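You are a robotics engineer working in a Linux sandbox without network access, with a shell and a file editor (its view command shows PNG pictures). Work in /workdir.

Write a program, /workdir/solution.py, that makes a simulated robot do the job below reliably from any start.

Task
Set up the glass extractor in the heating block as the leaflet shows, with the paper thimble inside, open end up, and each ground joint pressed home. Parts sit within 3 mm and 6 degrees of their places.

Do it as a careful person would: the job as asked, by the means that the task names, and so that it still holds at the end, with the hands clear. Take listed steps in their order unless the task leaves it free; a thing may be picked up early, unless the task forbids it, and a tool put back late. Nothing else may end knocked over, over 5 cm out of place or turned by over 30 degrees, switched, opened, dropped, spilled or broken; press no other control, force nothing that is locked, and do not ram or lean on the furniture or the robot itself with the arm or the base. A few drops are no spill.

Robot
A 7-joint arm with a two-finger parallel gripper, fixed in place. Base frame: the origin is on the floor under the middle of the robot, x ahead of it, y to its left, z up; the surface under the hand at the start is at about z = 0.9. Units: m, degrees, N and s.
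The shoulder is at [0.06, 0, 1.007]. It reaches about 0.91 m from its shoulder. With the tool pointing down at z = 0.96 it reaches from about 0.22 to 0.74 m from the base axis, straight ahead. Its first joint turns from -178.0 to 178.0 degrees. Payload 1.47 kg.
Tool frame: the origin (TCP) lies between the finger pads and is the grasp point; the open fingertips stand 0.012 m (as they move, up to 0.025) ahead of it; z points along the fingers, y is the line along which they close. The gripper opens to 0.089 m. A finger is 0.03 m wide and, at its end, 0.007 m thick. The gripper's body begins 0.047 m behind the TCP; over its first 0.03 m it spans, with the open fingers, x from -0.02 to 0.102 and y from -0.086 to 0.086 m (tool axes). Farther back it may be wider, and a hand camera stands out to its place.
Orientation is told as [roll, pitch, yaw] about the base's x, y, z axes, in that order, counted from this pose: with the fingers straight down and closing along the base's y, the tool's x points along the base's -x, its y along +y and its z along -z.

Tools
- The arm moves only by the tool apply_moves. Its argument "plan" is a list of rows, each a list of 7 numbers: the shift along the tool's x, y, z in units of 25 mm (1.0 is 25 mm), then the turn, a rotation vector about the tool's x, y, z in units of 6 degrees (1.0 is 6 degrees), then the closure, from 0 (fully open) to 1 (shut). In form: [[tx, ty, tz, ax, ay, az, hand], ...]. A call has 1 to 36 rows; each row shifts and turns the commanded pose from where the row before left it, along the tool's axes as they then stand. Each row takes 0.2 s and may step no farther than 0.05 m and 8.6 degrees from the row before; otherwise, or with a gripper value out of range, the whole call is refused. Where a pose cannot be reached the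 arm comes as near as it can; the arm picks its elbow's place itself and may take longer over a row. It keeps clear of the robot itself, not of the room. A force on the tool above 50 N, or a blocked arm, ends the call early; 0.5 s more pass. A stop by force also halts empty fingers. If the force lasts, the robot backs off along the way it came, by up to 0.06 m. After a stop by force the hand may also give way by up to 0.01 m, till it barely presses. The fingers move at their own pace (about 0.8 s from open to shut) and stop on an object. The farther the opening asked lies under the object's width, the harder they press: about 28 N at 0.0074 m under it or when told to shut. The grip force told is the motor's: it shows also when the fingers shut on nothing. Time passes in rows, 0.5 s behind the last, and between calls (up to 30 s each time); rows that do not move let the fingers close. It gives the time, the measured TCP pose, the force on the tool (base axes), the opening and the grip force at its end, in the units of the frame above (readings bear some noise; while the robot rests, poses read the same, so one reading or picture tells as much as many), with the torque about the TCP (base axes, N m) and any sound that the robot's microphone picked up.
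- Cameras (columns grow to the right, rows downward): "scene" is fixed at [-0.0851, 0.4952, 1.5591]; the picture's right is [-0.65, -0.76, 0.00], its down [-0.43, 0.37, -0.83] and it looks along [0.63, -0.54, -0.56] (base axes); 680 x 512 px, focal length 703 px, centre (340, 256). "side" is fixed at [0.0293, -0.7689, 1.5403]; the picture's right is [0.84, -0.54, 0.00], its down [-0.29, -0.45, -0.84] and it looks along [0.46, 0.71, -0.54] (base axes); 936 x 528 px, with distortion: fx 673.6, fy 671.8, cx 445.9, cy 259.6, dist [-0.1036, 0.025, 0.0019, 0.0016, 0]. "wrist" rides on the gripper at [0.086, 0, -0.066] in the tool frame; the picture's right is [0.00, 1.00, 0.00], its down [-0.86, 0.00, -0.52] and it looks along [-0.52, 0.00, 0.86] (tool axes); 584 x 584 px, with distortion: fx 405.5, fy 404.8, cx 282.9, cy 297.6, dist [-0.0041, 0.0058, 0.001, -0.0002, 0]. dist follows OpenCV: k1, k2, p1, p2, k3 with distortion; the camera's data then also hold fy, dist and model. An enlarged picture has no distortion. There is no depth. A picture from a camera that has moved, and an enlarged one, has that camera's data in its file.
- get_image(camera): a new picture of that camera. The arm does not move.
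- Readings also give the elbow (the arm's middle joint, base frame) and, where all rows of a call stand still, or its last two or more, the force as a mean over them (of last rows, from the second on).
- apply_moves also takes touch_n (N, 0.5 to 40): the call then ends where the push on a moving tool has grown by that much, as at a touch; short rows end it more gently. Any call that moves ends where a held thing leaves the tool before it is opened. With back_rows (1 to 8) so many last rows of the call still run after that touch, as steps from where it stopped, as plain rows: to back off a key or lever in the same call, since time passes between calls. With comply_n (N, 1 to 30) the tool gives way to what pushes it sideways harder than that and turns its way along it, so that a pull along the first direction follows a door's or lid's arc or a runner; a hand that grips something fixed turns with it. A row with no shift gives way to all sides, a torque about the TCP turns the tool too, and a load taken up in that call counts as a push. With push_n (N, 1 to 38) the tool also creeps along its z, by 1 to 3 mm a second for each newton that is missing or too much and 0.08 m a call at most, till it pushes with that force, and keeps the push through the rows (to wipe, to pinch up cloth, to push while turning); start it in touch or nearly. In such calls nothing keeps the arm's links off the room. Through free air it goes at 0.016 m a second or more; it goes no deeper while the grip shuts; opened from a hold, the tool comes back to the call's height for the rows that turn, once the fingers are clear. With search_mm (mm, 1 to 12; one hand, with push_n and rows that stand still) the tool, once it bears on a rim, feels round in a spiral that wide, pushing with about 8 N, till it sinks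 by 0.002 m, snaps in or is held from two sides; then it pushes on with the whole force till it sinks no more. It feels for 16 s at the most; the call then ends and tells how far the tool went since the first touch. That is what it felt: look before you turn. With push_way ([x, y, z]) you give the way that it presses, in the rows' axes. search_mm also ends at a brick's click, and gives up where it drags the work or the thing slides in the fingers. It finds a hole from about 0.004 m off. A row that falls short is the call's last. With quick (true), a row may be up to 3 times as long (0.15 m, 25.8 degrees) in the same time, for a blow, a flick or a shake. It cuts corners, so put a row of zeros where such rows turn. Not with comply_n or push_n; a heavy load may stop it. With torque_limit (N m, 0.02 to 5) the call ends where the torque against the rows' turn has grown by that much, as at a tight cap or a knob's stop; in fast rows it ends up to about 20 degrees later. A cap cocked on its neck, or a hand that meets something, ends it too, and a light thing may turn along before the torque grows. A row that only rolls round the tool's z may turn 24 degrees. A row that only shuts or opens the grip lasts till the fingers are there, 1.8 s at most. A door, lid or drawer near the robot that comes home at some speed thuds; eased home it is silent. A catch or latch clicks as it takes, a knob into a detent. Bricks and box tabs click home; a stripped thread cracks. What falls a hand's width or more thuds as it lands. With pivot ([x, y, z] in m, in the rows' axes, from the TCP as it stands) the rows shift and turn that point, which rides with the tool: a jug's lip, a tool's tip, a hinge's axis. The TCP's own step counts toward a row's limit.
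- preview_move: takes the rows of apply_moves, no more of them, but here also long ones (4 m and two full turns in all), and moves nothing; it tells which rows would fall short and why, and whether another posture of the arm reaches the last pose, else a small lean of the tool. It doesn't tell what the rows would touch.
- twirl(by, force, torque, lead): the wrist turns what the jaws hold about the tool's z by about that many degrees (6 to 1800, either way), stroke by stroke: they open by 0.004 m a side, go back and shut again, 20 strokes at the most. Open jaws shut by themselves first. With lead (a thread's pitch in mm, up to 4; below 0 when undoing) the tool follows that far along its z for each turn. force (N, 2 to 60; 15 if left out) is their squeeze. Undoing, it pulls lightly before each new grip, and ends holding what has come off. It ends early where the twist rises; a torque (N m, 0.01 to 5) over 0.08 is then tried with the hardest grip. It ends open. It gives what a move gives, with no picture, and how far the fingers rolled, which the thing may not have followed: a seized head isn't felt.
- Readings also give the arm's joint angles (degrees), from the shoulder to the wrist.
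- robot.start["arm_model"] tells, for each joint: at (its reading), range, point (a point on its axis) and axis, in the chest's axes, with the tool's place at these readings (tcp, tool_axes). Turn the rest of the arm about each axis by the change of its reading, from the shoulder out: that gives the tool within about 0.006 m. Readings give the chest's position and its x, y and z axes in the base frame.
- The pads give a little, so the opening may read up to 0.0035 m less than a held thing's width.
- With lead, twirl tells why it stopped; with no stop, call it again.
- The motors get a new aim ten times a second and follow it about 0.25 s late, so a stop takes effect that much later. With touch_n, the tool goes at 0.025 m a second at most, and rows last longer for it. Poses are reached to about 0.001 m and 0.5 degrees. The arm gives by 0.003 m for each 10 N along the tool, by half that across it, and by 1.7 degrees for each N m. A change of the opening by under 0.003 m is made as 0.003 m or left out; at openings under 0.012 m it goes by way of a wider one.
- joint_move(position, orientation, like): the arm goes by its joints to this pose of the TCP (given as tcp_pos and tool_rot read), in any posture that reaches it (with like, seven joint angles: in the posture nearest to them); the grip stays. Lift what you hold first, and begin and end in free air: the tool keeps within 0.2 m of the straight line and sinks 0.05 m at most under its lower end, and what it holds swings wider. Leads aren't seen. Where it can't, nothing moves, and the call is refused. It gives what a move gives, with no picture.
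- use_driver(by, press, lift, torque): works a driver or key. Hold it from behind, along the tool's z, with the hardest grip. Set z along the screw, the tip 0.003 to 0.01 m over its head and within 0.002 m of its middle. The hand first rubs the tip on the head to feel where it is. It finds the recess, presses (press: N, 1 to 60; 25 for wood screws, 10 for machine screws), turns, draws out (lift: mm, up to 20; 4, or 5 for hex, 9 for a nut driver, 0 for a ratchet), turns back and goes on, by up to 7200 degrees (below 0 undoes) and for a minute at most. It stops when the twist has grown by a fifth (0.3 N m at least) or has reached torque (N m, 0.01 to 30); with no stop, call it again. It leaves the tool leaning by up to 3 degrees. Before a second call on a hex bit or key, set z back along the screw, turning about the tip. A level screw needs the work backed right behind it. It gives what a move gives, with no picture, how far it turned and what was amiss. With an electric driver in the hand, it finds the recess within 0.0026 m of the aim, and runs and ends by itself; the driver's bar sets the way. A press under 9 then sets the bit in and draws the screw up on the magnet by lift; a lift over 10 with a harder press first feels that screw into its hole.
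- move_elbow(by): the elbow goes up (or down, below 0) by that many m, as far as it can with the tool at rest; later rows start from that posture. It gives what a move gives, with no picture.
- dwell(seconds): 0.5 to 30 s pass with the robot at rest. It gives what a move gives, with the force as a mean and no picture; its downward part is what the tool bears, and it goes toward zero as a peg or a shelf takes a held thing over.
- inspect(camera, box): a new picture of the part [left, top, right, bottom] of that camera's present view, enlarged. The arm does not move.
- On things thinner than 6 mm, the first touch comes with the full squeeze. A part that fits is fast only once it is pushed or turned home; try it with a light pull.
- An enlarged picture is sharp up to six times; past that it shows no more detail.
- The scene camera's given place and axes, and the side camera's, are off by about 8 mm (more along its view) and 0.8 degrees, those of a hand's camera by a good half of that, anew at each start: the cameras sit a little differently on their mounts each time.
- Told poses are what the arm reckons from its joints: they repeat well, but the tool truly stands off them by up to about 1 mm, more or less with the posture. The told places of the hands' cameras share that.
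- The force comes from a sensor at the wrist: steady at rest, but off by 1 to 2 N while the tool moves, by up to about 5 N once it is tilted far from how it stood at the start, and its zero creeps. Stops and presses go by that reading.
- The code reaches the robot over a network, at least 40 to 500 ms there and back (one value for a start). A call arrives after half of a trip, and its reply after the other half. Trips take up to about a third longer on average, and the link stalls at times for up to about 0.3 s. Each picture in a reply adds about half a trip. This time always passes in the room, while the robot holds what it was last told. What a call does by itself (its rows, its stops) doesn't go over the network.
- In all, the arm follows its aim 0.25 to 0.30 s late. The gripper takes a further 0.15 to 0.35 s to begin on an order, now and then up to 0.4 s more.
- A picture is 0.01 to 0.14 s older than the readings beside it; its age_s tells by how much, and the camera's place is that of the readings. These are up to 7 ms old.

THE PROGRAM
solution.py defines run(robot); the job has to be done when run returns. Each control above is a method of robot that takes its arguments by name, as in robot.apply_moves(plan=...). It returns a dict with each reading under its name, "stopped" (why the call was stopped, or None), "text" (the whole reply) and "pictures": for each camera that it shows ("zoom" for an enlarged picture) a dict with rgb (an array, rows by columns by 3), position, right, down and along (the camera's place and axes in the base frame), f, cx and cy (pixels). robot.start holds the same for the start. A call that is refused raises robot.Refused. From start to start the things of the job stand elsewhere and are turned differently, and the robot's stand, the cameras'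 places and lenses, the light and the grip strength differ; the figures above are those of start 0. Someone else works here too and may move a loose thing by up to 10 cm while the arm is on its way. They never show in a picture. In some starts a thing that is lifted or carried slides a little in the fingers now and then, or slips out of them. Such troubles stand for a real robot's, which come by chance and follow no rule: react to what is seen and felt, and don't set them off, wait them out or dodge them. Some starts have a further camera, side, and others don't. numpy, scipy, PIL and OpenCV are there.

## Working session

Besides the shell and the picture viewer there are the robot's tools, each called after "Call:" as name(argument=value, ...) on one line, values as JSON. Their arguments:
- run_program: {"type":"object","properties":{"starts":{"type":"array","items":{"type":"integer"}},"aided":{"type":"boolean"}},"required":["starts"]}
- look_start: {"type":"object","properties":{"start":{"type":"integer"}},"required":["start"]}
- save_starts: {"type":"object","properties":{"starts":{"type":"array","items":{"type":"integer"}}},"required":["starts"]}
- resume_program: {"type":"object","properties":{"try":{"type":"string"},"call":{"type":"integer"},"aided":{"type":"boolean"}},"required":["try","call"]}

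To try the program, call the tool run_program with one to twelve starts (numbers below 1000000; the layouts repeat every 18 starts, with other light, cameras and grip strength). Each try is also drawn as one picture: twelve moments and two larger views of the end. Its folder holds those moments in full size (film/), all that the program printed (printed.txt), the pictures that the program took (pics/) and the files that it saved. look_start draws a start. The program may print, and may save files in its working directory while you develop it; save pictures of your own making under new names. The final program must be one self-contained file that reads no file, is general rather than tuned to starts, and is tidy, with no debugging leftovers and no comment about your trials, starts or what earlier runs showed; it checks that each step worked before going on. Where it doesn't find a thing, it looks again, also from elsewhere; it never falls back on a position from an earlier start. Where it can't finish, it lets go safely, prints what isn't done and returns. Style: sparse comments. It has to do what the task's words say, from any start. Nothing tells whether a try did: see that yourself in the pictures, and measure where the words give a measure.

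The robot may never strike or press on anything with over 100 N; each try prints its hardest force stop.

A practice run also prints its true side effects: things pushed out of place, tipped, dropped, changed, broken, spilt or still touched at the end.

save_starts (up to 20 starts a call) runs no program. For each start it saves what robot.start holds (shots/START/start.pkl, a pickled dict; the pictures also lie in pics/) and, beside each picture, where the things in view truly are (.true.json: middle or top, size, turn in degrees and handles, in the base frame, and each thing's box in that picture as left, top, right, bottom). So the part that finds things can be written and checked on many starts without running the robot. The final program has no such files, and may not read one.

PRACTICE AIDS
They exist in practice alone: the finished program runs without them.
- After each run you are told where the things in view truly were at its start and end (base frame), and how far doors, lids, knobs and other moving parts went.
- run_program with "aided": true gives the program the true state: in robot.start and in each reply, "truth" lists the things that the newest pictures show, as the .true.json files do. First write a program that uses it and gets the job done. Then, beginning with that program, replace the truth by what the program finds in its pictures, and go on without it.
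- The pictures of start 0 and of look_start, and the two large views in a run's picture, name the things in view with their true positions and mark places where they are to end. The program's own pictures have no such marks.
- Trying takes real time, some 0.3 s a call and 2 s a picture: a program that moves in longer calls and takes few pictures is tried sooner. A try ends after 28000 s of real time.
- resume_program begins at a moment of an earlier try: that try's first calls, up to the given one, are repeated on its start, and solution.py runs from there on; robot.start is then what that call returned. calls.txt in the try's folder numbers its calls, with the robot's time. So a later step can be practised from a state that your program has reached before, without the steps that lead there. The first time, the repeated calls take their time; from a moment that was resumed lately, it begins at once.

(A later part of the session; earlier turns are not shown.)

Call:
run_program(starts=[2,4,7,11,12,19,21,31], aided=true)

```text
start 2: the program ran to its end; ended at 347 s after 195 calls; force stops 0; side effects: none; picture: runs/029_start2/film.png
truly, at the start (base frame, m): heating block middle [0.469, -0.04, 0.923], turned -84.0 degrees; extraction flask middle [0.552, 0.178, 0.942], turned 158.0 degrees; paper thimble middle [0.609, 0.048, 0.93], turned 4.0 degrees; extractor body middle [0.681, -0.066, 0.918], turned 8.0 degrees; coil condenser middle [0.69, -0.261, 0.915], turned -14.0 degrees; drying tube middle [0.595, -0.239, 0.948], turned -90.0 degrees; glassware holder middle [0.595, -0.159, 0.918], turned -90.0 degrees
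truly, at the end (base frame, m): heating block middle [0.469, -0.04, 0.923], turned -84.0 degrees; extraction flask middle [0.545, 0.099, 0.942], turned 145.0 degrees; paper thimble middle [0.583, 0.08, 0.93], turned -60.0 degrees; extractor body middle [0.681, -0.066, 0.918], turned 9.0 degrees; coil condenser middle [0.69, -0.261, 0.915], turned -14.0 degrees; drying tube middle [0.694, -0.001, 0.913], turned -7.0 degrees; leaflet middle [0.858, 0.122, 1.033], turned -99.0 degrees; glassware holder middle [0.595, -0.159, 0.918], turned -90.0 degrees
truly, parts that move: jet pump knob turns from 0 (shut) to 180 (open) degrees: 0 at the start, 0 to 0 on the way, 0 at the end
paper thimble [0.583, 0.08, 0.93] 0
drying tube [0.694, -0.001, 0.913] 90
extraction flask [0.545, 0.099, 0.942] 0

start 4: the program ran to its end; ended at 396 s after 197 calls; force stops 0; side effects: none; picture: runs/029_start4/film.png
truly, at the start (base frame, m): heating block middle [0.412, -0.156, 0.923], turned -95.0 degrees; extraction flask middle [0.541, 0.031, 0.942], turned -99.0 degrees; paper thimble middle [0.597, 0.161, 0.93], turned -41.0 degrees; extractor body middle [0.526, 0.147, 0.918], turned 179.0 degrees; coil condenser middle [0.638, -0.112, 0.915], turned -3.0 degrees; drying tube middle [0.538, -0.292, 0.948], turned -93.0 degrees; glassware holder middle [0.543, -0.212, 0.918], turned -93.0 degrees
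truly, at the end (base frame, m): heating block middle [0.412, -0.156, 0.923], turned -95.0 degrees; extraction flask middle [0.513, 0.0, 0.942], turned -14.0 degrees; paper thimble middle [0.644, 0.107, 0.93], turned 20.0 degrees; extractor body middle [0.526, 0.147, 0.918], turned 179.0 degrees; coil condenser middle [0.638, -0.112, 0.915], turned -3.0 degrees; drying tube middle [0.606, -0.053, 0.913], turned -7.0 degrees; glassware holder middle [0.543, -0.212, 0.918], turned -93.0 degrees; leaflet middle [0.802, 0.077, 1.033], turned -96.0 degrees
paper thimble [0.644, 0.107, 0.93] 0
drying tube [0.606, -0.053, 0.913] 90
extraction flask [0.513, 0.0, 0.942] 0

start 7: the program ran to its end; ended at 461 s after 234 calls; force stops 0; side effects: none; picture: runs/029_start7/film.png
truly, at the start (base frame, m): heating block middle [0.503, 0.036, 0.923], turned 116.0 degrees; extraction flask middle [0.536, 0.162, 0.942], turned -3.0 degrees; paper thimble middle [0.606, 0.219, 0.93], turned 70.0 degrees; extractor body middle [0.46, -0.125, 0.918], turned 150.0 degrees; coil condenser middle [0.454, -0.206, 0.929], turned -86.0 degrees; drying tube middle [0.576, -0.292, 0.948], turned -93.0 degrees; glassware holder middle [0.58, -0.213, 0.918], turned -93.0 degrees
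truly, at the end (base frame, m): heating block middle [0.503, 0.036, 0.923], turned 116.0 degrees; extraction flask middle [0.591, 0.112, 0.928], turned 9.0 degrees; paper thimble middle [0.626, 0.087, 0.93], turned 64.0 degrees; extractor body middle [0.457, -0.124, 0.917], turned 155.0 degrees; coil condenser middle [0.454, -0.206, 0.929], turned -86.0 degrees; drying tube middle [0.5, -0.114, 0.913], turned -27.0 degrees; leaflet middle [0.783, -0.017, 1.033], turned -99.0 degrees; glassware holder middle [0.58, -0.213, 0.918], turned -93.0 degrees
truly, parts that move: jet pump knob turns from 0 (shut) to 180 (open) degrees: 0 at the start, 0 to 0 on the way, 0 at the end
paper thimble [0.626, 0.087, 0.93] 0
drying tube [0.5, -0.114, 0.913] 90
extraction flask [0.591, 0.112, 0.928] 90

start 11: the program ran to its end; ended at 344 s after 199 calls; force stops 0; side effects: none; picture: runs/029_start11/film.png
truly, at the start (base frame, m): heating block middle [0.47, 0.01, 0.923], turned -107.0 degrees; extraction flask middle [0.597, 0.24, 0.942], turned 119.0 degrees; paper thimble middle [0.582, -0.051, 0.93], turned -88.0 degrees; extractor body middle [0.481, 0.213, 0.918], turned 118.0 degrees; coil condenser middle [0.617, 0.029, 0.915], turned -61.0 degrees; drying tube middle [0.542, -0.31, 0.948], turned -97.0 degrees; glassware holder middle [0.552, -0.231, 0.918], turned -97.0 degrees
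truly, at the end (base frame, m): heating block middle [0.47, 0.01, 0.923], turned -107.0 degrees; extraction flask middle [0.635, 0.161, 0.942], turned 101.0 degrees; paper thimble middle [0.585, 0.194, 0.914], turned 75.0 degrees; extractor body middle [0.481, 0.213, 0.918], turned 118.0 degrees; coil condenser middle [0.617, 0.029, 0.915], turned -62.0 degrees; drying tube middle [0.641, 0.086, 0.923], turned -169.0 degrees; leaflet middle [0.832, -0.015, 1.033], turned -99.0 degrees; glassware holder middle [0.552, -0.231, 0.918], turned -97.0 degrees
paper thimble [0.585, 0.194, 0.914] 90
drying tube [0.641, 0.086, 0.923] 117
extraction flask [0.635, 0.161, 0.942] 0

start 12: the program ran to its end; ended at 318 s after 211 calls; force stops 0; side effects: none; picture: runs/029_start12/film.png
truly, at the start (base frame, m): heating block middle [0.538, 0.044, 0.923], turned -129.0 degrees; extraction flask middle [0.612, 0.22, 0.942], turned -130.0 degrees; paper thimble middle [0.489, 0.353, 0.93], turned -126.0 degrees; extractor body middle [0.594, -0.3, 0.918], turned 139.0 degrees; coil condenser middle [0.46, -0.175, 0.915], turned 40.0 degrees; drying tube middle [0.514, -0.32, 0.948], turned -105.0 degrees; glassware holder middle [0.534, -0.243, 0.918], turned -105.0 degrees
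truly, at the end (base frame, m): heating block middle [0.538, 0.044, 0.923], turned -129.0 degrees; extraction flask middle [0.472, 0.121, 0.928], turned 169.0 degrees; paper thimble middle [0.476, 0.329, 0.93], turned -97.0 degrees; extractor body middle [0.594, -0.3, 0.918], turned 139.0 degrees; coil condenser middle [0.46, -0.175, 0.915], turned 40.0 degrees; drying tube middle [0.361, 0.105, 0.917], turned 103.0 degrees; leaflet middle [0.806, 0.062, 1.033], turned -89.0 degrees; glassware holder middle [0.534, -0.243, 0.918], turned -105.0 degrees
truly, parts that move: jet pump knob turns from 0 (shut) to 180 (open) degrees: 0 at the start, 0 to 0 on the way, 0 at the end
paper thimble [0.476, 0.329, 0.93] 0
drying tube [0.361, 0.105, 0.917] 99
extraction flask [0.472, 0.121, 0.928] 90

start 19: the program ran to its end; ended at 314 s after 200 calls; force stops 0; side effects: none; picture: runs/029_start19/film.png
truly, at the start (base frame, m): heating block middle [0.476, -0.062, 0.923], turned 96.0 degrees; extraction flask middle [0.554, 0.327, 0.942], turned -40.0 degrees; paper thimble middle [0.54, 0.184, 0.93], turned 21.0 degrees; extractor body middle [0.628, 0.093, 0.918], turned -32.0 degrees; coil condenser middle [0.522, 0.051, 0.915], turned -48.0 degrees; drying tube middle [0.616, -0.258, 0.948], turned -85.0 degrees; glassware holder middle [0.609, -0.179, 0.918], turned -85.0 degrees
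truly, at the end (base frame, m): heating block middle [0.476, -0.062, 0.923], turned 96.0 degrees; extraction flask middle [0.622, 0.289, 0.942], turned 135.0 degrees; paper thimble middle [0.536, 0.215, 0.914], turned 28.0 degrees; extractor body middle [0.628, 0.093, 0.918], turned -32.0 degrees; coil condenser middle [0.522, 0.051, 0.915], turned -48.0 degrees; drying tube middle [0.533, 0.426, 0.913], turned 57.0 degrees; leaflet middle [0.831, 0.078, 1.033], turned -90.0 degrees; glassware holder middle [0.609, -0.179, 0.918], turned -85.0 degrees; test tube middle [1.053, 0.352, 0.979], turned 54.0 degrees
truly, parts that move: jet pump knob turns from 0 (shut) to 180 (open) degrees: 0 at the start, 0 to 0 on the way, 0 at the end
paper thimble [0.536, 0.215, 0.914] 90
drying tube [0.533, 0.426, 0.913] 90
extraction flask [0.622, 0.289, 0.942] 0

start 21: the program ran to its end; ended at 416 s after 258 calls; force stops 0; side effects: none; picture: runs/029_start21/film.png
truly, at the start (base frame, m): heating block middle [0.372, -0.404, 0.923], turned -107.0 degrees; extraction flask middle [0.46, -0.251, 0.942], turned 115.0 degrees; paper thimble middle [0.563, -0.326, 0.93], turned 175.0 degrees; extractor body middle [0.114, -0.769, 0.918], turned -58.0 degrees; coil condenser middle [-0.015, -0.675, 0.915], turned -74.0 degrees; drying tube middle [0.072, -0.691, 0.948], turned -155.0 degrees
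truly, at the end (base frame, m): heating block middle [0.372, -0.404, 0.923], turned -107.0 degrees; extraction flask middle [0.212, -0.447, 0.942], turned 5.0 degrees; paper thimble middle [0.166, -0.517, 0.914], turned 147.0 degrees; extractor body middle [0.114, -0.769, 0.918], turned -58.0 degrees; coil condenser middle [-0.015, -0.675, 0.915], turned -74.0 degrees; drying tube middle [0.369, -0.49, 0.913], turned -94.0 degrees; glassware holder middle [0.144, -0.657, 0.918], turned -155.0 degrees; leaflet middle [0.422, -0.682, 1.033], turned -136.0 degrees
truly, parts that move: jet pump knob turns from 0 (shut) to 180 (open) degrees: 0 at the start, 0 to 0 on the way, 0 at the end
paper thimble [0.166, -0.517, 0.914] 90
drying tube [0.369, -0.49, 0.913] 90
extraction flask [0.212, -0.447, 0.942] 0

start 31: the program ran to its end; ended at 359 s after 225 calls; force stops 0; side effects: none; picture: runs/029_start31/film.png
truly, at the start (base frame, m): heating block middle [0.472, 0.169, 0.923], turned 10.0 degrees; extraction flask middle [0.574, 0.31, 0.942], turned 86.0 degrees; paper thimble middle [0.491, 0.298, 0.93], turned 27.0 degrees; extractor body middle [0.572, -0.28, 0.918], turned 61.0 degrees; coil condenser middle [0.541, 0.015, 0.915], turned -143.0 degrees; drying tube middle [0.553, -0.195, 0.948], turned -69.0 degrees
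truly, at the end (base frame, m): heating block middle [0.472, 0.169, 0.923], turned 10.0 degrees; extraction flask middle [0.507, 0.325, 0.928], turned -107.0 degrees; paper thimble middle [0.629, 0.175, 0.93], turned -96.0 degrees; extractor body middle [0.572, -0.28, 0.918], turned 61.0 degrees; coil condenser middle [0.541, 0.015, 0.915], turned -143.0 degrees; drying tube middle [0.633, 0.035, 0.913], turned -161.0 degrees; leaflet middle [0.803, 0.147, 1.033], turned -104.0 degrees
paper thimble [0.629, 0.175, 0.93] 0
drying tube [0.633, 0.035, 0.913] 90
extraction flask [0.507, 0.325, 0.928] 90
```

View /workdir/tmp/a.png

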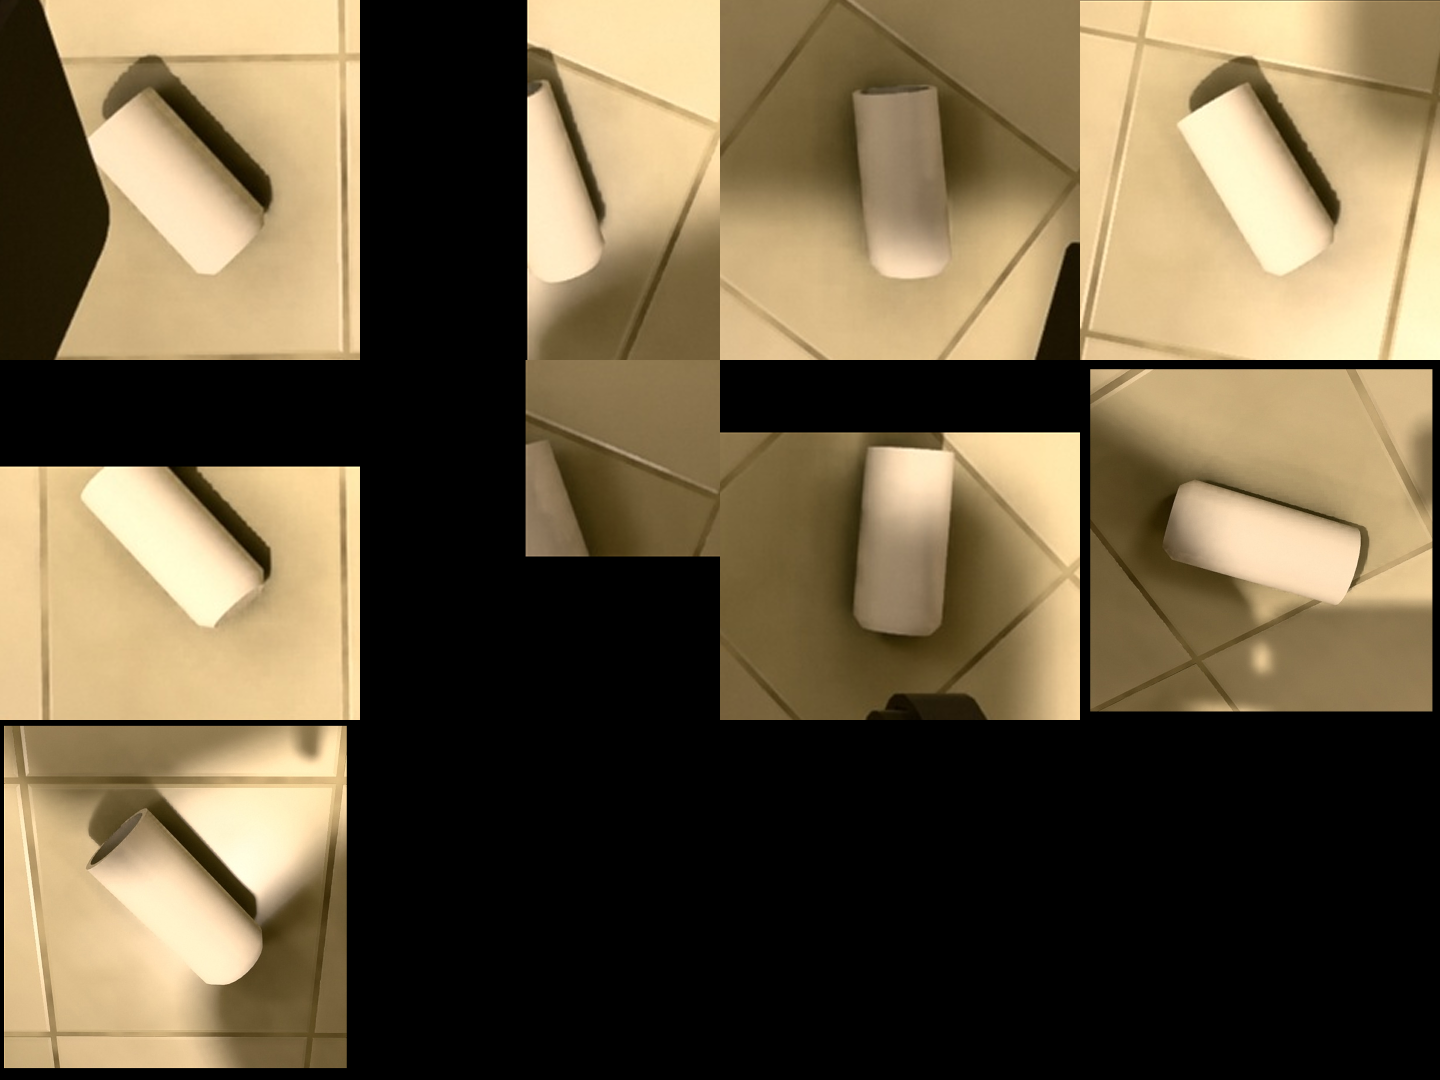

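```bash
cd /workdir; sed -i 's/del w.bench.poses\[s\];/w.bench.poses.pop(s,None);/' tmp/t69.py; time EVERY=2 python3 tmp/t69.py thimble,tube,flask 2>&1 | tail -20
```

```text
029_start12  flask    | 0.35 0.35 0.34 0.33 | 0.33 0.27 0.27 0.26 || e1.4 0.37 flip 0.03 || e1.1 0.31 flip 0.01
029_start31  flask    | 0.33 0.31 0.30 0.29 | 0.35 0.29 0.29 0.28 || e5.8 0.00 flip 0.33 || e16.6 0.00 flip -0.11
029_start7   flask    | 0.36 0.33 0.30 0.29 | 0.29 0.28 0.28 0.26 || e14.6 0.06 flip 0.40 || e4.0 -0.01 flip 0.39
029_start11  ng tube  | 0.49 0.45 *0.43* 0.42 | *0.57* 0.52 0.51 || e11.4 0.32 flip 0.24 || e12.8 0.26 flip 0.23
029_start12  ng tube  | *0.39* 0.33 0.33 0.32 | *0.44* 0.42 0.37 || e7.9 0.29 flip 0.11 || e3.5 0.37 flip 0.28
029_start19  ng tube  | *0.42* 0.27 0.26 0.26 | *0.50* 0.40 0.40 || e0.8 0.49 flip 0.21 || e1.3 0.52 flip 0.26
029_start2   ng tube  | *0.44* 0.32 0.32 0.31 | *0.49* 0.36 0.33 || e1.5 0.43 flip 0.29 || e1.9 0.42 flip 0.21
029_start21  ng tube  | *0.39* *0.32* 0.32 | *0.55* *0.38* || e4.0 0.19 flip 0.44 || e14.9 0.25 flip 0.47
029_start31  ng tube  | *0.46* 0.38 0.37 *0.35* | *0.57* 0.43 0.41 0.41 || e2.9 0.21 flip 0.45 || e15.5 0.35 flip 0.53
029_start4   ng tube  | *0.57* *0.55* 0.51 0.51 | 0.49 0.47 *0.47* 0.35 || e0.3 0.47 flip 0.27 || e0.7 0.46 flip 0.30
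029_start7   ng tube  | 0.47 *0.43* *0.39* *0.35* | 0.42 *0.40* 0.39 || e28.1 0.23 flip 0.22 || e4.9 0.25 flip 0.32
029_start11  thimble  | 0.35 0.35 0.35 0.33 | 0.37 0.35 0.33 0.33 || e2.8 0.12 flip 0.30 || e2.7 0.13 flip 0.11
029_start19  thimble  | 0.35 0.34 0.34 0.34 | 0.34 0.33 0.32 0.31 || e1.4 0.18 flip 0.18 || e1.1 0.40 flip 0.24
029_start21  thimble  | 0.38 0.34 0.34 0.34 | 0.38 0.35 0.34 0.33 || e1.1 0.29 flip 0.20 || e1.0 0.26 flip 0.15
028_start36  thimble  | 0.37 0.34 0.34 0.33 | 0.34 0.34 0.33 0.33 | 0.33 0.33 0.33 0.32 || e0.3 0.29 flip 0.14 false [0.4  0.27 0.12 0.09 0.09 0.08]
real	1m53.243s
user	3m32.670s
sys	0m6.368s
```

```bash
cd /workdir; ls; wc -l src/*; cat dev.sh final.sh build.sh; cat tmp/t69.py
```

```text
build.sh
data
dev.sh
final.sh
lg.sh
log.txt
pics
runs
shots
show.sh
sm.py
solution.py
src
start0
tmp
   117 src/a_geo.py
   217 src/b_parts.py
    28 src/base.py
   249 src/c_vision.py
   173 src/d_arm.py
    16 src/dbg.py
   163 src/e_robot.py
    45 src/exp.py
   275 src/f_find.py
   134 src/g_plan.py
   262 src/h_job.py
    48 src/kin.py
    23 src/viz.py
    35 src/x_collect.py
    50 src/x_dev.py
    20 src/x_drop.py
    25 src/x_survey.py
  1880 total
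cd /workdir; bash build.sh a_geo b_parts c_vision d_arm e_robot f_find g_plan h_job x_dev
cd /workdir; bash build.sh a_geo b_parts c_vision d_arm e_robot f_find g_plan h_job
grep -v -E '^\s*(self|job)\.note\(' solution.py > tmp/final.py; cp tmp/final.py solution.py; python3 -c "import solution"; wc -l solution.py
cd /workdir/src; for f in "$@"; do cat $f.py; echo; done | cat -s | python3 -c "
import sys,re
s=sys.stdin.read()
s=re.sub(r'\n+(class |def )',r'\n\n\n\1',s)
s=re.sub(r'(\n    [^\n]*)\n\n([A-Z_]+(, [A-Z_]+)* = )',r'\1\n\n\n\2',s)
print(s.rstrip())" > ../solution.py
# search for dropped parts, replayed
exec(open('tmp/common.py').read())
import glob
WANT=[SH[k] for k in SH if k.split()[-1] in sys.argv[1].split(',')]
def one(run):
    w,L,N=loadrun(os.path.dirname(run)); out=[]; ims=[]
    if '028' in run:
        sweeps=[(80,96),(104,124),(137,153)]; closes={THIMBLE:(60,159,161)}; at(w,N,40); false=[42,43,44,45,47,48,49,51,52,53,54,56,57,58,61,62,63]
    else:
        sweeps=[(N[i-1][3],x[3]) for i,x in enumerate(N) if x[0]=='sweep']; closes={SH[x[1]]:(i,N[i-1][3],x[3]) for i,x in enumerate(N) if x[0]=='close'}; false=[]
    for s,(i,a,b) in closes.items():
        if s not in WANT: continue
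        _,T,n,M=at(w,N,i); 
        if upright(T) and len(sys.argv)<3: continue
        if '029' in run: at(w,N,max(v[0] for v in closes.values()))
        w.bench.poses.pop(s,None); c=middle(s,T); txt=''
        for k,(p,q) in enumerate(sweeps):
            V=[mkview(l,M) for l in L[p:q]]; P,S=w.candidates(s,V,not upright(T)); d=np.linalg.norm(middle(s,P)-c,axis=1)
            txt+=' | '+' '.join(('*%.2f*' if e<0.015 else '%.2f')%x for x,e in zip(S,d))
        for V in ([mkview(l,M) for l in L[a:a+2]],[mkview(l,M) for l in L[a+2:b]]):
            if not V: continue
            F,sc=w.gauge(s,T,V); Fl=twisted(F,np.r_[0,0,0,np.pi*unit(np.cross(F[:3,2],UP+1e-9))],middle(s,F))
            Fl=climb(s,np.tile(Fl,(5,1,1)),V,np.array([3,2,1.4,1])*MM); Fl=Fl[0][Fl[1].argmax()]
            fs=fit([(s,Fl,3*liberty(s,Fl))],V,(1.4,1,0.7,0.5,0.5)).scores[0]
            txt+=' || e%.1f %.2f flip %.2f'%(1000*np.linalg.norm(middle(s,F)-c),sc,fs)
            if len(V)>1 and len(ims)<9: ims.append(crop(V[0],[(s,F)],c,s.span+0.01,400))
        if false:
            fs=[]
            for j in false:
                _,T,n,M=at(w,N,j); w.bench.poses.pop(s,None); fs.append(w.gauge(s,T,[mkview(l,M) for l in L[N[j-1][3]:n]])[1])
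            txt+=' false '+str(np.sort(fs)[::-1][:6])
        out.append('%-12s %-8s'%(run.split('/')[3],s.name[-7:])+txt)
    return out,ims
A=pmap(one,sorted(glob.glob('/workdir/runs/029*/log.pkl'))+['/workdir/runs/028_start36/log.pkl'])
print('\n'.join(sorted(sum([a[0] for a in A],[]),key=lambda l:l[13:20]))); mont(sum([a[1] for a in A],[])[::int(os.environ.get('EVERY',1))],5,'tmp/a.png',0.9)
```

```bash
cd /workdir; cat src/a_geo.py src/b_parts.py
```

```text
"""Builds the glass extractor in the heating block, as the leaflet shows.

Things are found by fitting edge models to pictures of the hand camera. A part that lies is stood up
first, then gripped anew so that it goes onto the stack with the turn that the leaflet gives it.
"""
import copy
import time
from collections import namedtuple
from contextlib import suppress
from itertools import product

import cv2
import numpy as np
from scipy.spatial.transform import Rotation

MM = 0.001
PERCENT = np.float32(0.01)
OPEN = 0.089
UP = np.array([0.0, 0.0, 1.0])
TOOL_DOWN = np.diag([-1.0, 1.0, -1.0])
RANDOM = np.random.default_rng(0)


class Trouble(Exception):
    """A step went wrong; the job is taken up again after a new look."""


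def unit(v):
    v = np.asarray(v, float)
    return v / np.maximum(np.linalg.norm(v, axis=-1, keepdims=True), 1e-12)


def heading(angle):
    return np.stack([np.cos(angle), np.sin(angle), np.zeros_like(angle)], -1)


def azimuth(v):
    return np.arctan2(v[..., 1], v[..., 0])


def wrap(angle):
    return (angle + np.pi) % (2 * np.pi) - np.pi


def circle(count):
    return np.arange(count) * 2 * np.pi / count


def grid(*axes):
    return [a.ravel() for a in np.meshgrid(*axes, indexing='ij')]


def frame(origin, z=UP, x=(1.0, 0.0, 0.0)):
    origin, z, x = np.broadcast_arrays(origin, unit(z), x)
    y = unit(np.cross(z, x))
    T = np.zeros(z.shape[:-1] + (4, 4))
    T[..., :3, :] = np.stack([np.cross(y, z), y, z, origin], -1)
    T[..., 3, 3] = 1
    return T


def shifted(T, by):
    T, by = np.broadcast_arrays(T, np.asarray(by, float)[..., None, [0, 1, 2, 0]])
    T = T.copy()
    T[..., :3, 3] += by[..., 0, :3]
    return T


def twisted(T, twist, pivot):
    """Shifts by twist[:3] and turns by twist[3:] about the pivot."""
    turn = Rotation.from_rotvec(twist[..., 3:]).as_matrix()
    out = np.broadcast_to(T, turn.shape[:-2] + (4, 4)).copy()
    out[..., :3, 3] -= pivot
    out[..., :3, :] = turn @ out[..., :3, :]
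    out[..., :3, 3] += pivot + twist[..., :3]
    return out


def placed(T, points):
    return points @ np.swapaxes(T[..., :3, :3], -1, -2) + T[..., None, :3, 3]


def local(T, points):
    return (points - T[:3, 3]) @ T[:3, :3]


def turn_between(A, B):
    return Rotation.from_matrix(np.swapaxes(A[..., :3, :3], -1, -2) @ B[..., :3, :3]).as_rotvec()


def rod_gap(points, a, b):
    t = np.clip(((points - a) * (b - a)).sum(-1) / ((b - a) ** 2).sum(-1), 0, 1)
    return np.linalg.norm(points - a - t[..., None] * (b - a), axis=-1)


def corner_distance(*gaps):
    return np.sqrt(sum(np.maximum(g, 0) ** 2 for g in gaps)) + np.minimum(np.max(gaps, 0), 0)


def tool_pose(reading):
    T = frame(reading['tcp_pos'])
    T[:3, :3] = Rotation.from_euler('xyz', reading['tool_rot'], degrees=True).as_matrix() @ TOOL_DOWN
    return T


def tool_angles(T):
    turn = T[:3, :3] @ TOOL_DOWN
    yaw = azimuth(turn[:, 0])
    rest = frame(0.0, UP, heading(yaw))[:3, :3].T @ turn
    return np.degrees([np.arctan2(-rest[1, 2], rest[1, 1]), np.arctan2(-rest[2, 0], rest[0, 0]), yaw]).tolist()


def freedom(shifts=(), turns=()):
    """Rows of twists; each is one standard deviation of a way in which a thing may be off."""
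    return np.array([[*v, 0, 0, 0] for v in shifts] + [[0, 0, 0, *v] for v in turns], float)


class Shape:
    """What is seen of a thing: sharp edges, round walls with an outline, and coloured spots. Given in mm."""

    def __init__(self, name, middle, glass=False):
        self.name, self.glass = name, glass
        self.middle = np.array([[0, 0, middle * MM]])
        self.edges = np.zeros((0, 13))
        self.walls = np.zeros((0, 11))
        self.spots, self.rods = [], []

    @property
    def span(self):
        return np.linalg.norm(self.skin - self.middle, axis=1).max()

    @property
    def usual_weight(self):
        walls = np.where(self.walls[:, 9] == 0, 1, 0.6) @ np.maximum(self.walls[:, 10], 0)
        return self.edges[:, 12].sum() * (0.8 if self.glass else 1) + walls

    def edge(self, points, tangents, face_a, face_b, weight):
        rows = np.hstack(np.broadcast_arrays(points * MM, tangents, face_a, face_b))
        self.edges = np.vstack([self.edges, np.c_[rows, np.full(len(rows), weight)]])

    def line(self, a, b, face_a, face_b, step=12, weight=1.0):
        a, b = np.array(a, float), np.array(b, float)
        count = max(2, round(np.linalg.norm(b - a) / step))
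        self.edge(a + np.outer((np.arange(count) + 0.5) / count, b - a), unit(b - a), face_a, face_b, weight)

    def arc(self, radius, height, face_a, face_b, weight=1.0, angles=None, x=0):
        angles = circle(round(8 + radius * 0.7)) if angles is None else angles
        out = heading(angles)
        self.edge(out * radius + [x, 0, height], np.cross(UP, out), out * face_a[0] + UP * face_a[1],
                  out * face_b[0] + UP * face_b[1], weight)

    def wall(self, a, b, radius_a, radius_b, weight=1.0, hidden_within=0, step=6):
        a, b = np.array(a, float), np.array(b, float)
        length = np.linalg.norm(b - a)
        count, slope = max(1, round(length / step)), (radius_b - radius_a) / length
        for t, side in zip(*grid((np.arange(count) + 0.5) / count, [-1, 1])):
            centre, radius = a + t * (b - a), radius_a + t * (radius_b - radius_a)
            row = [*centre * MM, *unit(b - a), radius * MM, slope, side, hidden_within * MM, weight]
            self.walls = np.vstack([self.walls, row])

    def lathe(self, profile):
        """Profile of (radius, height, weight of the edge there), from the foot up."""
        corners = np.array([(0, profile[0][1], 0), *profile, (0, profile[-1][1], 0)], float)
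        steps = np.diff(corners[:, :2], axis=0)
        faces = unit(np.c_[steps[:, 1], -steps[:, 0]])
        for i, (radius, height, weight) in enumerate(profile):
            if weight:
                self.arc(radius, height, faces[i], faces[i + 1], weight)
            if steps[i + 1, 1] > 2.5:
                self.wall((0, 0, height), (0, 0, corners[i + 2, 1]), radius, corners[i + 2, 0])

    def spot(self, colour, points, weight, either=1):
        """Of each group of so many points, one has to show the colour."""
        self.spots.append((colour, np.array(points, float) * MM, weight, either))

    def outline(self, eye, every=1):
        """Points, tangents and weights as seen from each eye, all in the thing's own frame."""
        eye = eye[:, None].astype(np.float32)
        edges, walls = self.edges[::every].astype(np.float32), self.walls[::every].astype(np.float32)
        sight = eye - edges[:, :3]
        facing = np.maximum(*(np.einsum('nmk,mk->nm', sight, face) for face in (edges[:, 6:9], edges[:, 9:12]))) > 0
        edge_weight = edges[:, 12] * np.where(facing, np.float32(1), np.float32(0.4 * self.glass))

        centre, axis, (radius, slope, side, hidden, weight) = walls[:, :3], walls[:, 3:6], walls[:, 6:].T
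        sight = eye - centre
        along = np.einsum('nmk,mk->nm', sight, axis)
        across = sight - along[..., None] * axis
        reach = np.sqrt(np.einsum('nmk,nmk->nm', across, across)) + 1e-9
        cos = (radius + slope * along) / reach
        sin = side * np.sqrt(np.maximum(1 - cos ** 2, 0))
        out = (cos / reach)[..., None] * across + (sin / reach)[..., None] * np.cross(axis, across)
        points = centre + radius[:, None] * out
        wall_weight = weight * (np.abs(cos) < 0.95) * np.minimum(2.5 * reach / np.hypot(reach, along), 1) ** 2
        if hidden.any():
            ray = eye - points
            last = (np.clip(eye[..., 2], 0, 2 * self.middle[0, 2]) - points[..., 2]) / (ray[..., 2] + 1e-9)
            nearest = np.clip(-(points * ray)[..., :2].sum(-1) / ((ray[..., :2] ** 2).sum(-1) + 1e-9), 0, last)
            wall_weight *= np.linalg.norm((points + nearest[..., None] * ray)[..., :2], axis=-1) >= hidden
        shape = (len(eye), len(edges), 3)
        return (np.concatenate([np.broadcast_to(edges[:, :3], shape), points], 1),
                np.concatenate([np.broadcast_to(edges[:, 3:6], shape), axis + slope[:, None] * out], 1),
                np.concatenate([edge_weight, wall_weight], 1))


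class Part(Shape):
    """A round part whose z runs from its foot to its top, with rods (a, b, radius) standing out from it."""

    def __init__(self, name, profile, glass=False, rods=()):
        super().__init__(name, profile[-1][1] / 2, glass)
        self.lathe(profile)
        self.radii, self.heights = np.array(profile, float)[:, :2].T * MM
        self.length, self.radius = self.heights[-1], self.radii.max()
        self.rods = [(np.array(a) * MM, np.array(b) * MM, radius * MM) for a, b, radius in rods]
        heights = np.linspace(0, self.length, 13)
        self.spine = np.c_[np.outer(heights, UP), np.interp(heights, self.heights, self.radii)][1:-1]
        skin = [heading(circle(10)) * np.interp(h, self.heights, self.radii) + UP * h for h in heights]
        self.skin = np.vstack(skin + [np.linspace(a, b, 4) + radius * way for a, b, radius in self.rods
                                      for way in np.vstack([np.eye(3), -np.eye(3)])])
        # What tells the part's turn about its axis while it lies, and while it stands.
        self.arms = self.pointer = self.branches(rods, [(0, 1.0)])

    def branches(self, rods, layers):
        """The outlines of rods alone; each layer lies so far outside them and has a weight."""
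        shape = Shape(self.name, self.length / 2 / MM)
        shape.skin = self.skin
        for (a, b, radius), (beyond, weight) in product(rods, layers):
            shape.wall(a, b, radius + beyond, radius + beyond, weight, self.radius / MM + 1, step=3)
        return shape

    def rod_distance(self, points):
        return np.min([np.ones(points.shape[:-1])] + [rod_gap(points, a, b) - radius for a, b, radius in self.rods], 0)

    def distance(self, points):
        height = points[..., 2]
        side = np.hypot(points[..., 0], points[..., 1]) - np.interp(height, self.heights, self.radii)
        return np.minimum(corner_distance(side, np.maximum(-height, height - self.length)), self.rod_distance(points))


class Holder(Shape):
    HALF = np.array([120, 40, 18]) * MM

    def __init__(self):
        super().__init__('holder', 18)
        corners = [(-120, -40), (120, -40), (120, 40), (-120, 40)]
        for a, b in zip(corners, corners[1:] + corners[:1]):
            out = np.cross(unit([b[0] - a[0], b[1] - a[1], 0]), UP)
            self.line((*a, 36), (*b, 36), UP, out)
        self.arc(12.7, 36, (0, 1), (0, 1), x=-85)
        self.arc(16, 36, (0, 1), (0, 1))
        self.spot('wood', [(x, y, 36) for x, y in zip(*grid([-108, -45, 45, 108], [-28, 28]))], 0.5)
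        self.spot('dark', [(x + side, 0, 36) for x in (-85, 0) for side in (-6, 6)], 0.4)
        self.skin = np.array([(*c, z) for c in corners for z in (0, 36)]) * MM

    def distance(self, points):
        return corner_distance(*np.moveaxis(np.abs(points - self.middle[0]) - self.HALF, -1, 0))


class Leaflet(Shape):
    """A card that leans back towards its +y, with two rows of four panels."""
    FOOT, SLOPE, FACE = np.array([0, -96, 6.5]), np.array([0, 0.5, 0.866]), np.array([0, -0.866, 0.5])

    def __init__(self):
        super().__init__('leaflet', 60)
        for x, high in [(-210, 140), (210, 140)] + [(x, 200) for x in np.linspace(-201, 201, 5)]:
            self.line(self.at(x, 7), self.at(x, high), self.FACE, self.FACE, step=20)
        for up in (0, 7, 137):
            self.line(self.at(-205, up), self.at(205, up), self.FACE, self.FACE, step=20)
        for a, b in zip(circle(10), circle(10) + 0.3):
            self.line(*(self.at(151 + 45 * np.cos(t), 63 + 45 * np.sin(t)) for t in (a, b)), self.FACE, self.FACE)
        self.spot('blue', [self.at(-50, 70), self.at(-14, 126)], 0.25)
        blank = grid([-190, -115, -85, -15, 15, 88, 110, 195], [18, 100])
        self.spot('white', [self.at(x, up) for x, up in zip(*blank)], 0.5)
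        self.skin = np.array([self.at(x, up) for x, up in zip(*grid([-214, 214], [-8, 300]))]) * MM

    def at(self, x, up):
        return self.FOOT + up * self.SLOPE + [x, 0, 0]

    def distance(self, points):
        x, y, z = np.moveaxis(points, -1, 0)
        return corner_distance(np.abs(x) - 0.21, (points - self.FOOT * MM) @ self.FACE, z - 0.268, -0.096 - y) - 0.002


HOLDER, LEAFLET = Holder(), Leaflet()

BLOCK = Part('heating block', [(60, 0, 0), (60, 44, 0), (58, 46, 1), (31, 46, 1)])
BLOCK.spot('white', heading(circle(8)) * 45 + UP * 46, 0.3)

FLASK = Part('flask', [(25.5, 0, 0), (26.8, 1.5, 0.6), (28, 3, 0), (28, 38, 0.3), (23.7, 52, 0), (13.7, 63, 0),
                       (14.5, 83, 0), (15.5, 85, 1.5)], glass=True)
FLASK.arc(13, 85, (0, 1), (-1, 0), 1.2)
FLASK.arc(12.4, 60.5, (0, 1), (-1, 0), 0.6)

THIMBLE = Part('thimble', [(11.5, 0, 0), (13.5, 4, 0), (13.5, 60, 1), (11.3, 60, 1)])
THIMBLE.spot('green', [(0, 0, 55)], 0.25)

SIDE_ARM = [((19, 0, 27.5), (29.4, 0, 37.5), 4), ((29.4, 0, 37.5), (29.4, 0, 84), 4), ((29.4, 0, 84), (19, 0, 92), 4)]
SIPHON = [((-23, -2.7, 31), (-23, -2.7, 82), 2), ((-23, 2.7, 40), (-23, 2.7, 82), 2)]
BODY = Part('extractor body', [(8.8, 0, 0.6), (10.7, 2.5, 0), (11.7, 22, 0), (15, 22, 0), (16.4, 23.5, 0.6),
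                               (18.5, 27, 0), (19.2, 118, 0), (20.4, 120, 1)], glass=True, rods=SIDE_ARM + SIPHON)
# Glass shows many edges within its outline, so the lack of one just outside it counts too.
BODY.pointer = BODY.branches(SIDE_ARM, [(0, 1.0), (1.8, -0.6)])
BODY.arms.spot('teal', [(0, 0, s) for s in np.linspace(20, 100, 9)], -0.4)
BODY.arc(16.8, 120, (0, 1), (-1, 0), 0.8)
BODY.arc(16, 31.8, (0, 1), (1, 0), 0.4)
BODY.spot('glints', [(0, 0, s) for s in np.linspace(6, 114, 10)], 0.3)
for a, b in ((-30, 12), (128, 164)):
    BODY.wall((0, 0, a), (0, 0, b), 19, 19, -1.0)

NOZZLES = [((0, a, s), (0, b, s), r) for s in (35.5, 81) for a, b, r in ((19, 31, 6), (31, 44, 3.5))]
CONDENSER = Part('condenser', [(11.8, 0, 0.6), (13.8, 2.5, 0), (14.7, 22, 0), (18.9, 22, 0.4), (18.9, 92.5, 0.7),
                               (9.2, 101.7, 0.5), (10, 117.5, 0), (10.8, 119, 1)], glass=True, rods=NOZZLES)
CONDENSER.arc(8.8, 119, (0, 1), (-1, 0), 0.7)
CONDENSER.spot('teal', [(0, 0, s) for s in np.linspace(33, 83, 8)], 0.4)
CONDENSER.spot('red', [25 * out + s * UP for s in (35.5, 81) for out in heading(circle(10))], 0.3, either=10)
CONDENSER.arms.spot('red', [(0, 25, 35.5), (0, 25, 81)], 0.4)

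TUBE = Part('drying tube', [(4.8, 0, 0.4), (6, 1.5, 0), (7.2, 15, 0), (10.6, 15.3, 0), (12.8, 17.7, 0.3),
                            (12.8, 42, 0.5), (12.8, 44.3, 0.8), (12.8, 53, 1), (11, 55, 1.3)])
TUBE.spot('blue', heading(circle(8)) * 13 + UP * 33, 0.25, either=8)
TUBE.spot('white', [(0, 0, 55)], 0.1)

PARTS = [FLASK, BODY, THIMBLE, CONDENSER, TUBE]
# What each part goes onto, how high its foot then is on that, and how deep it dips in.
SEATS = {FLASK: (BLOCK, 0.014, 0.032), BODY: (FLASK, 0.063, 0.022), THIMBLE: (BODY, 0.034, 0.046),
         CONDENSER: (BODY, 0.098, 0.022), TUBE: (CONDENSER, 0.104, 0.015)}
JOINTS = {BODY: 1, CONDENSER: 2, TUBE: 3}
HOLES = {BODY: (-0.085, 0, 0.014), CONDENSER: (0, 0, 0.014), TUBE: (0.08, 0, 0.021)}
# Where the fingers may take a part: the height that they stay beyond, towards which end, the width there,
# and how poorly that holds it while it is level.
GRIPS = {FLASK: [(0.066, 1, 0.031, 0)],
         BODY: [(0.097, 1, 0.0408, 0), (0.105, 1, 0.0408, 1), (0.021, -1, 0.0234, 1), (0.014, -1, 0.0228, 2)],
         THIMBLE: [(0.048, 1, 0.027, 0), (0.043, 1, 0.027, 0)],
         CONDENSER: [(0.103, 1, 0.0216, 3), (0.0433, 1, 0.0378, 0), (0.021, -1, 0.0294, 1), (0.014, -1, 0.0288, 2)],
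         TUBE: [(0.028, 1, 0.026, 0)]}
```

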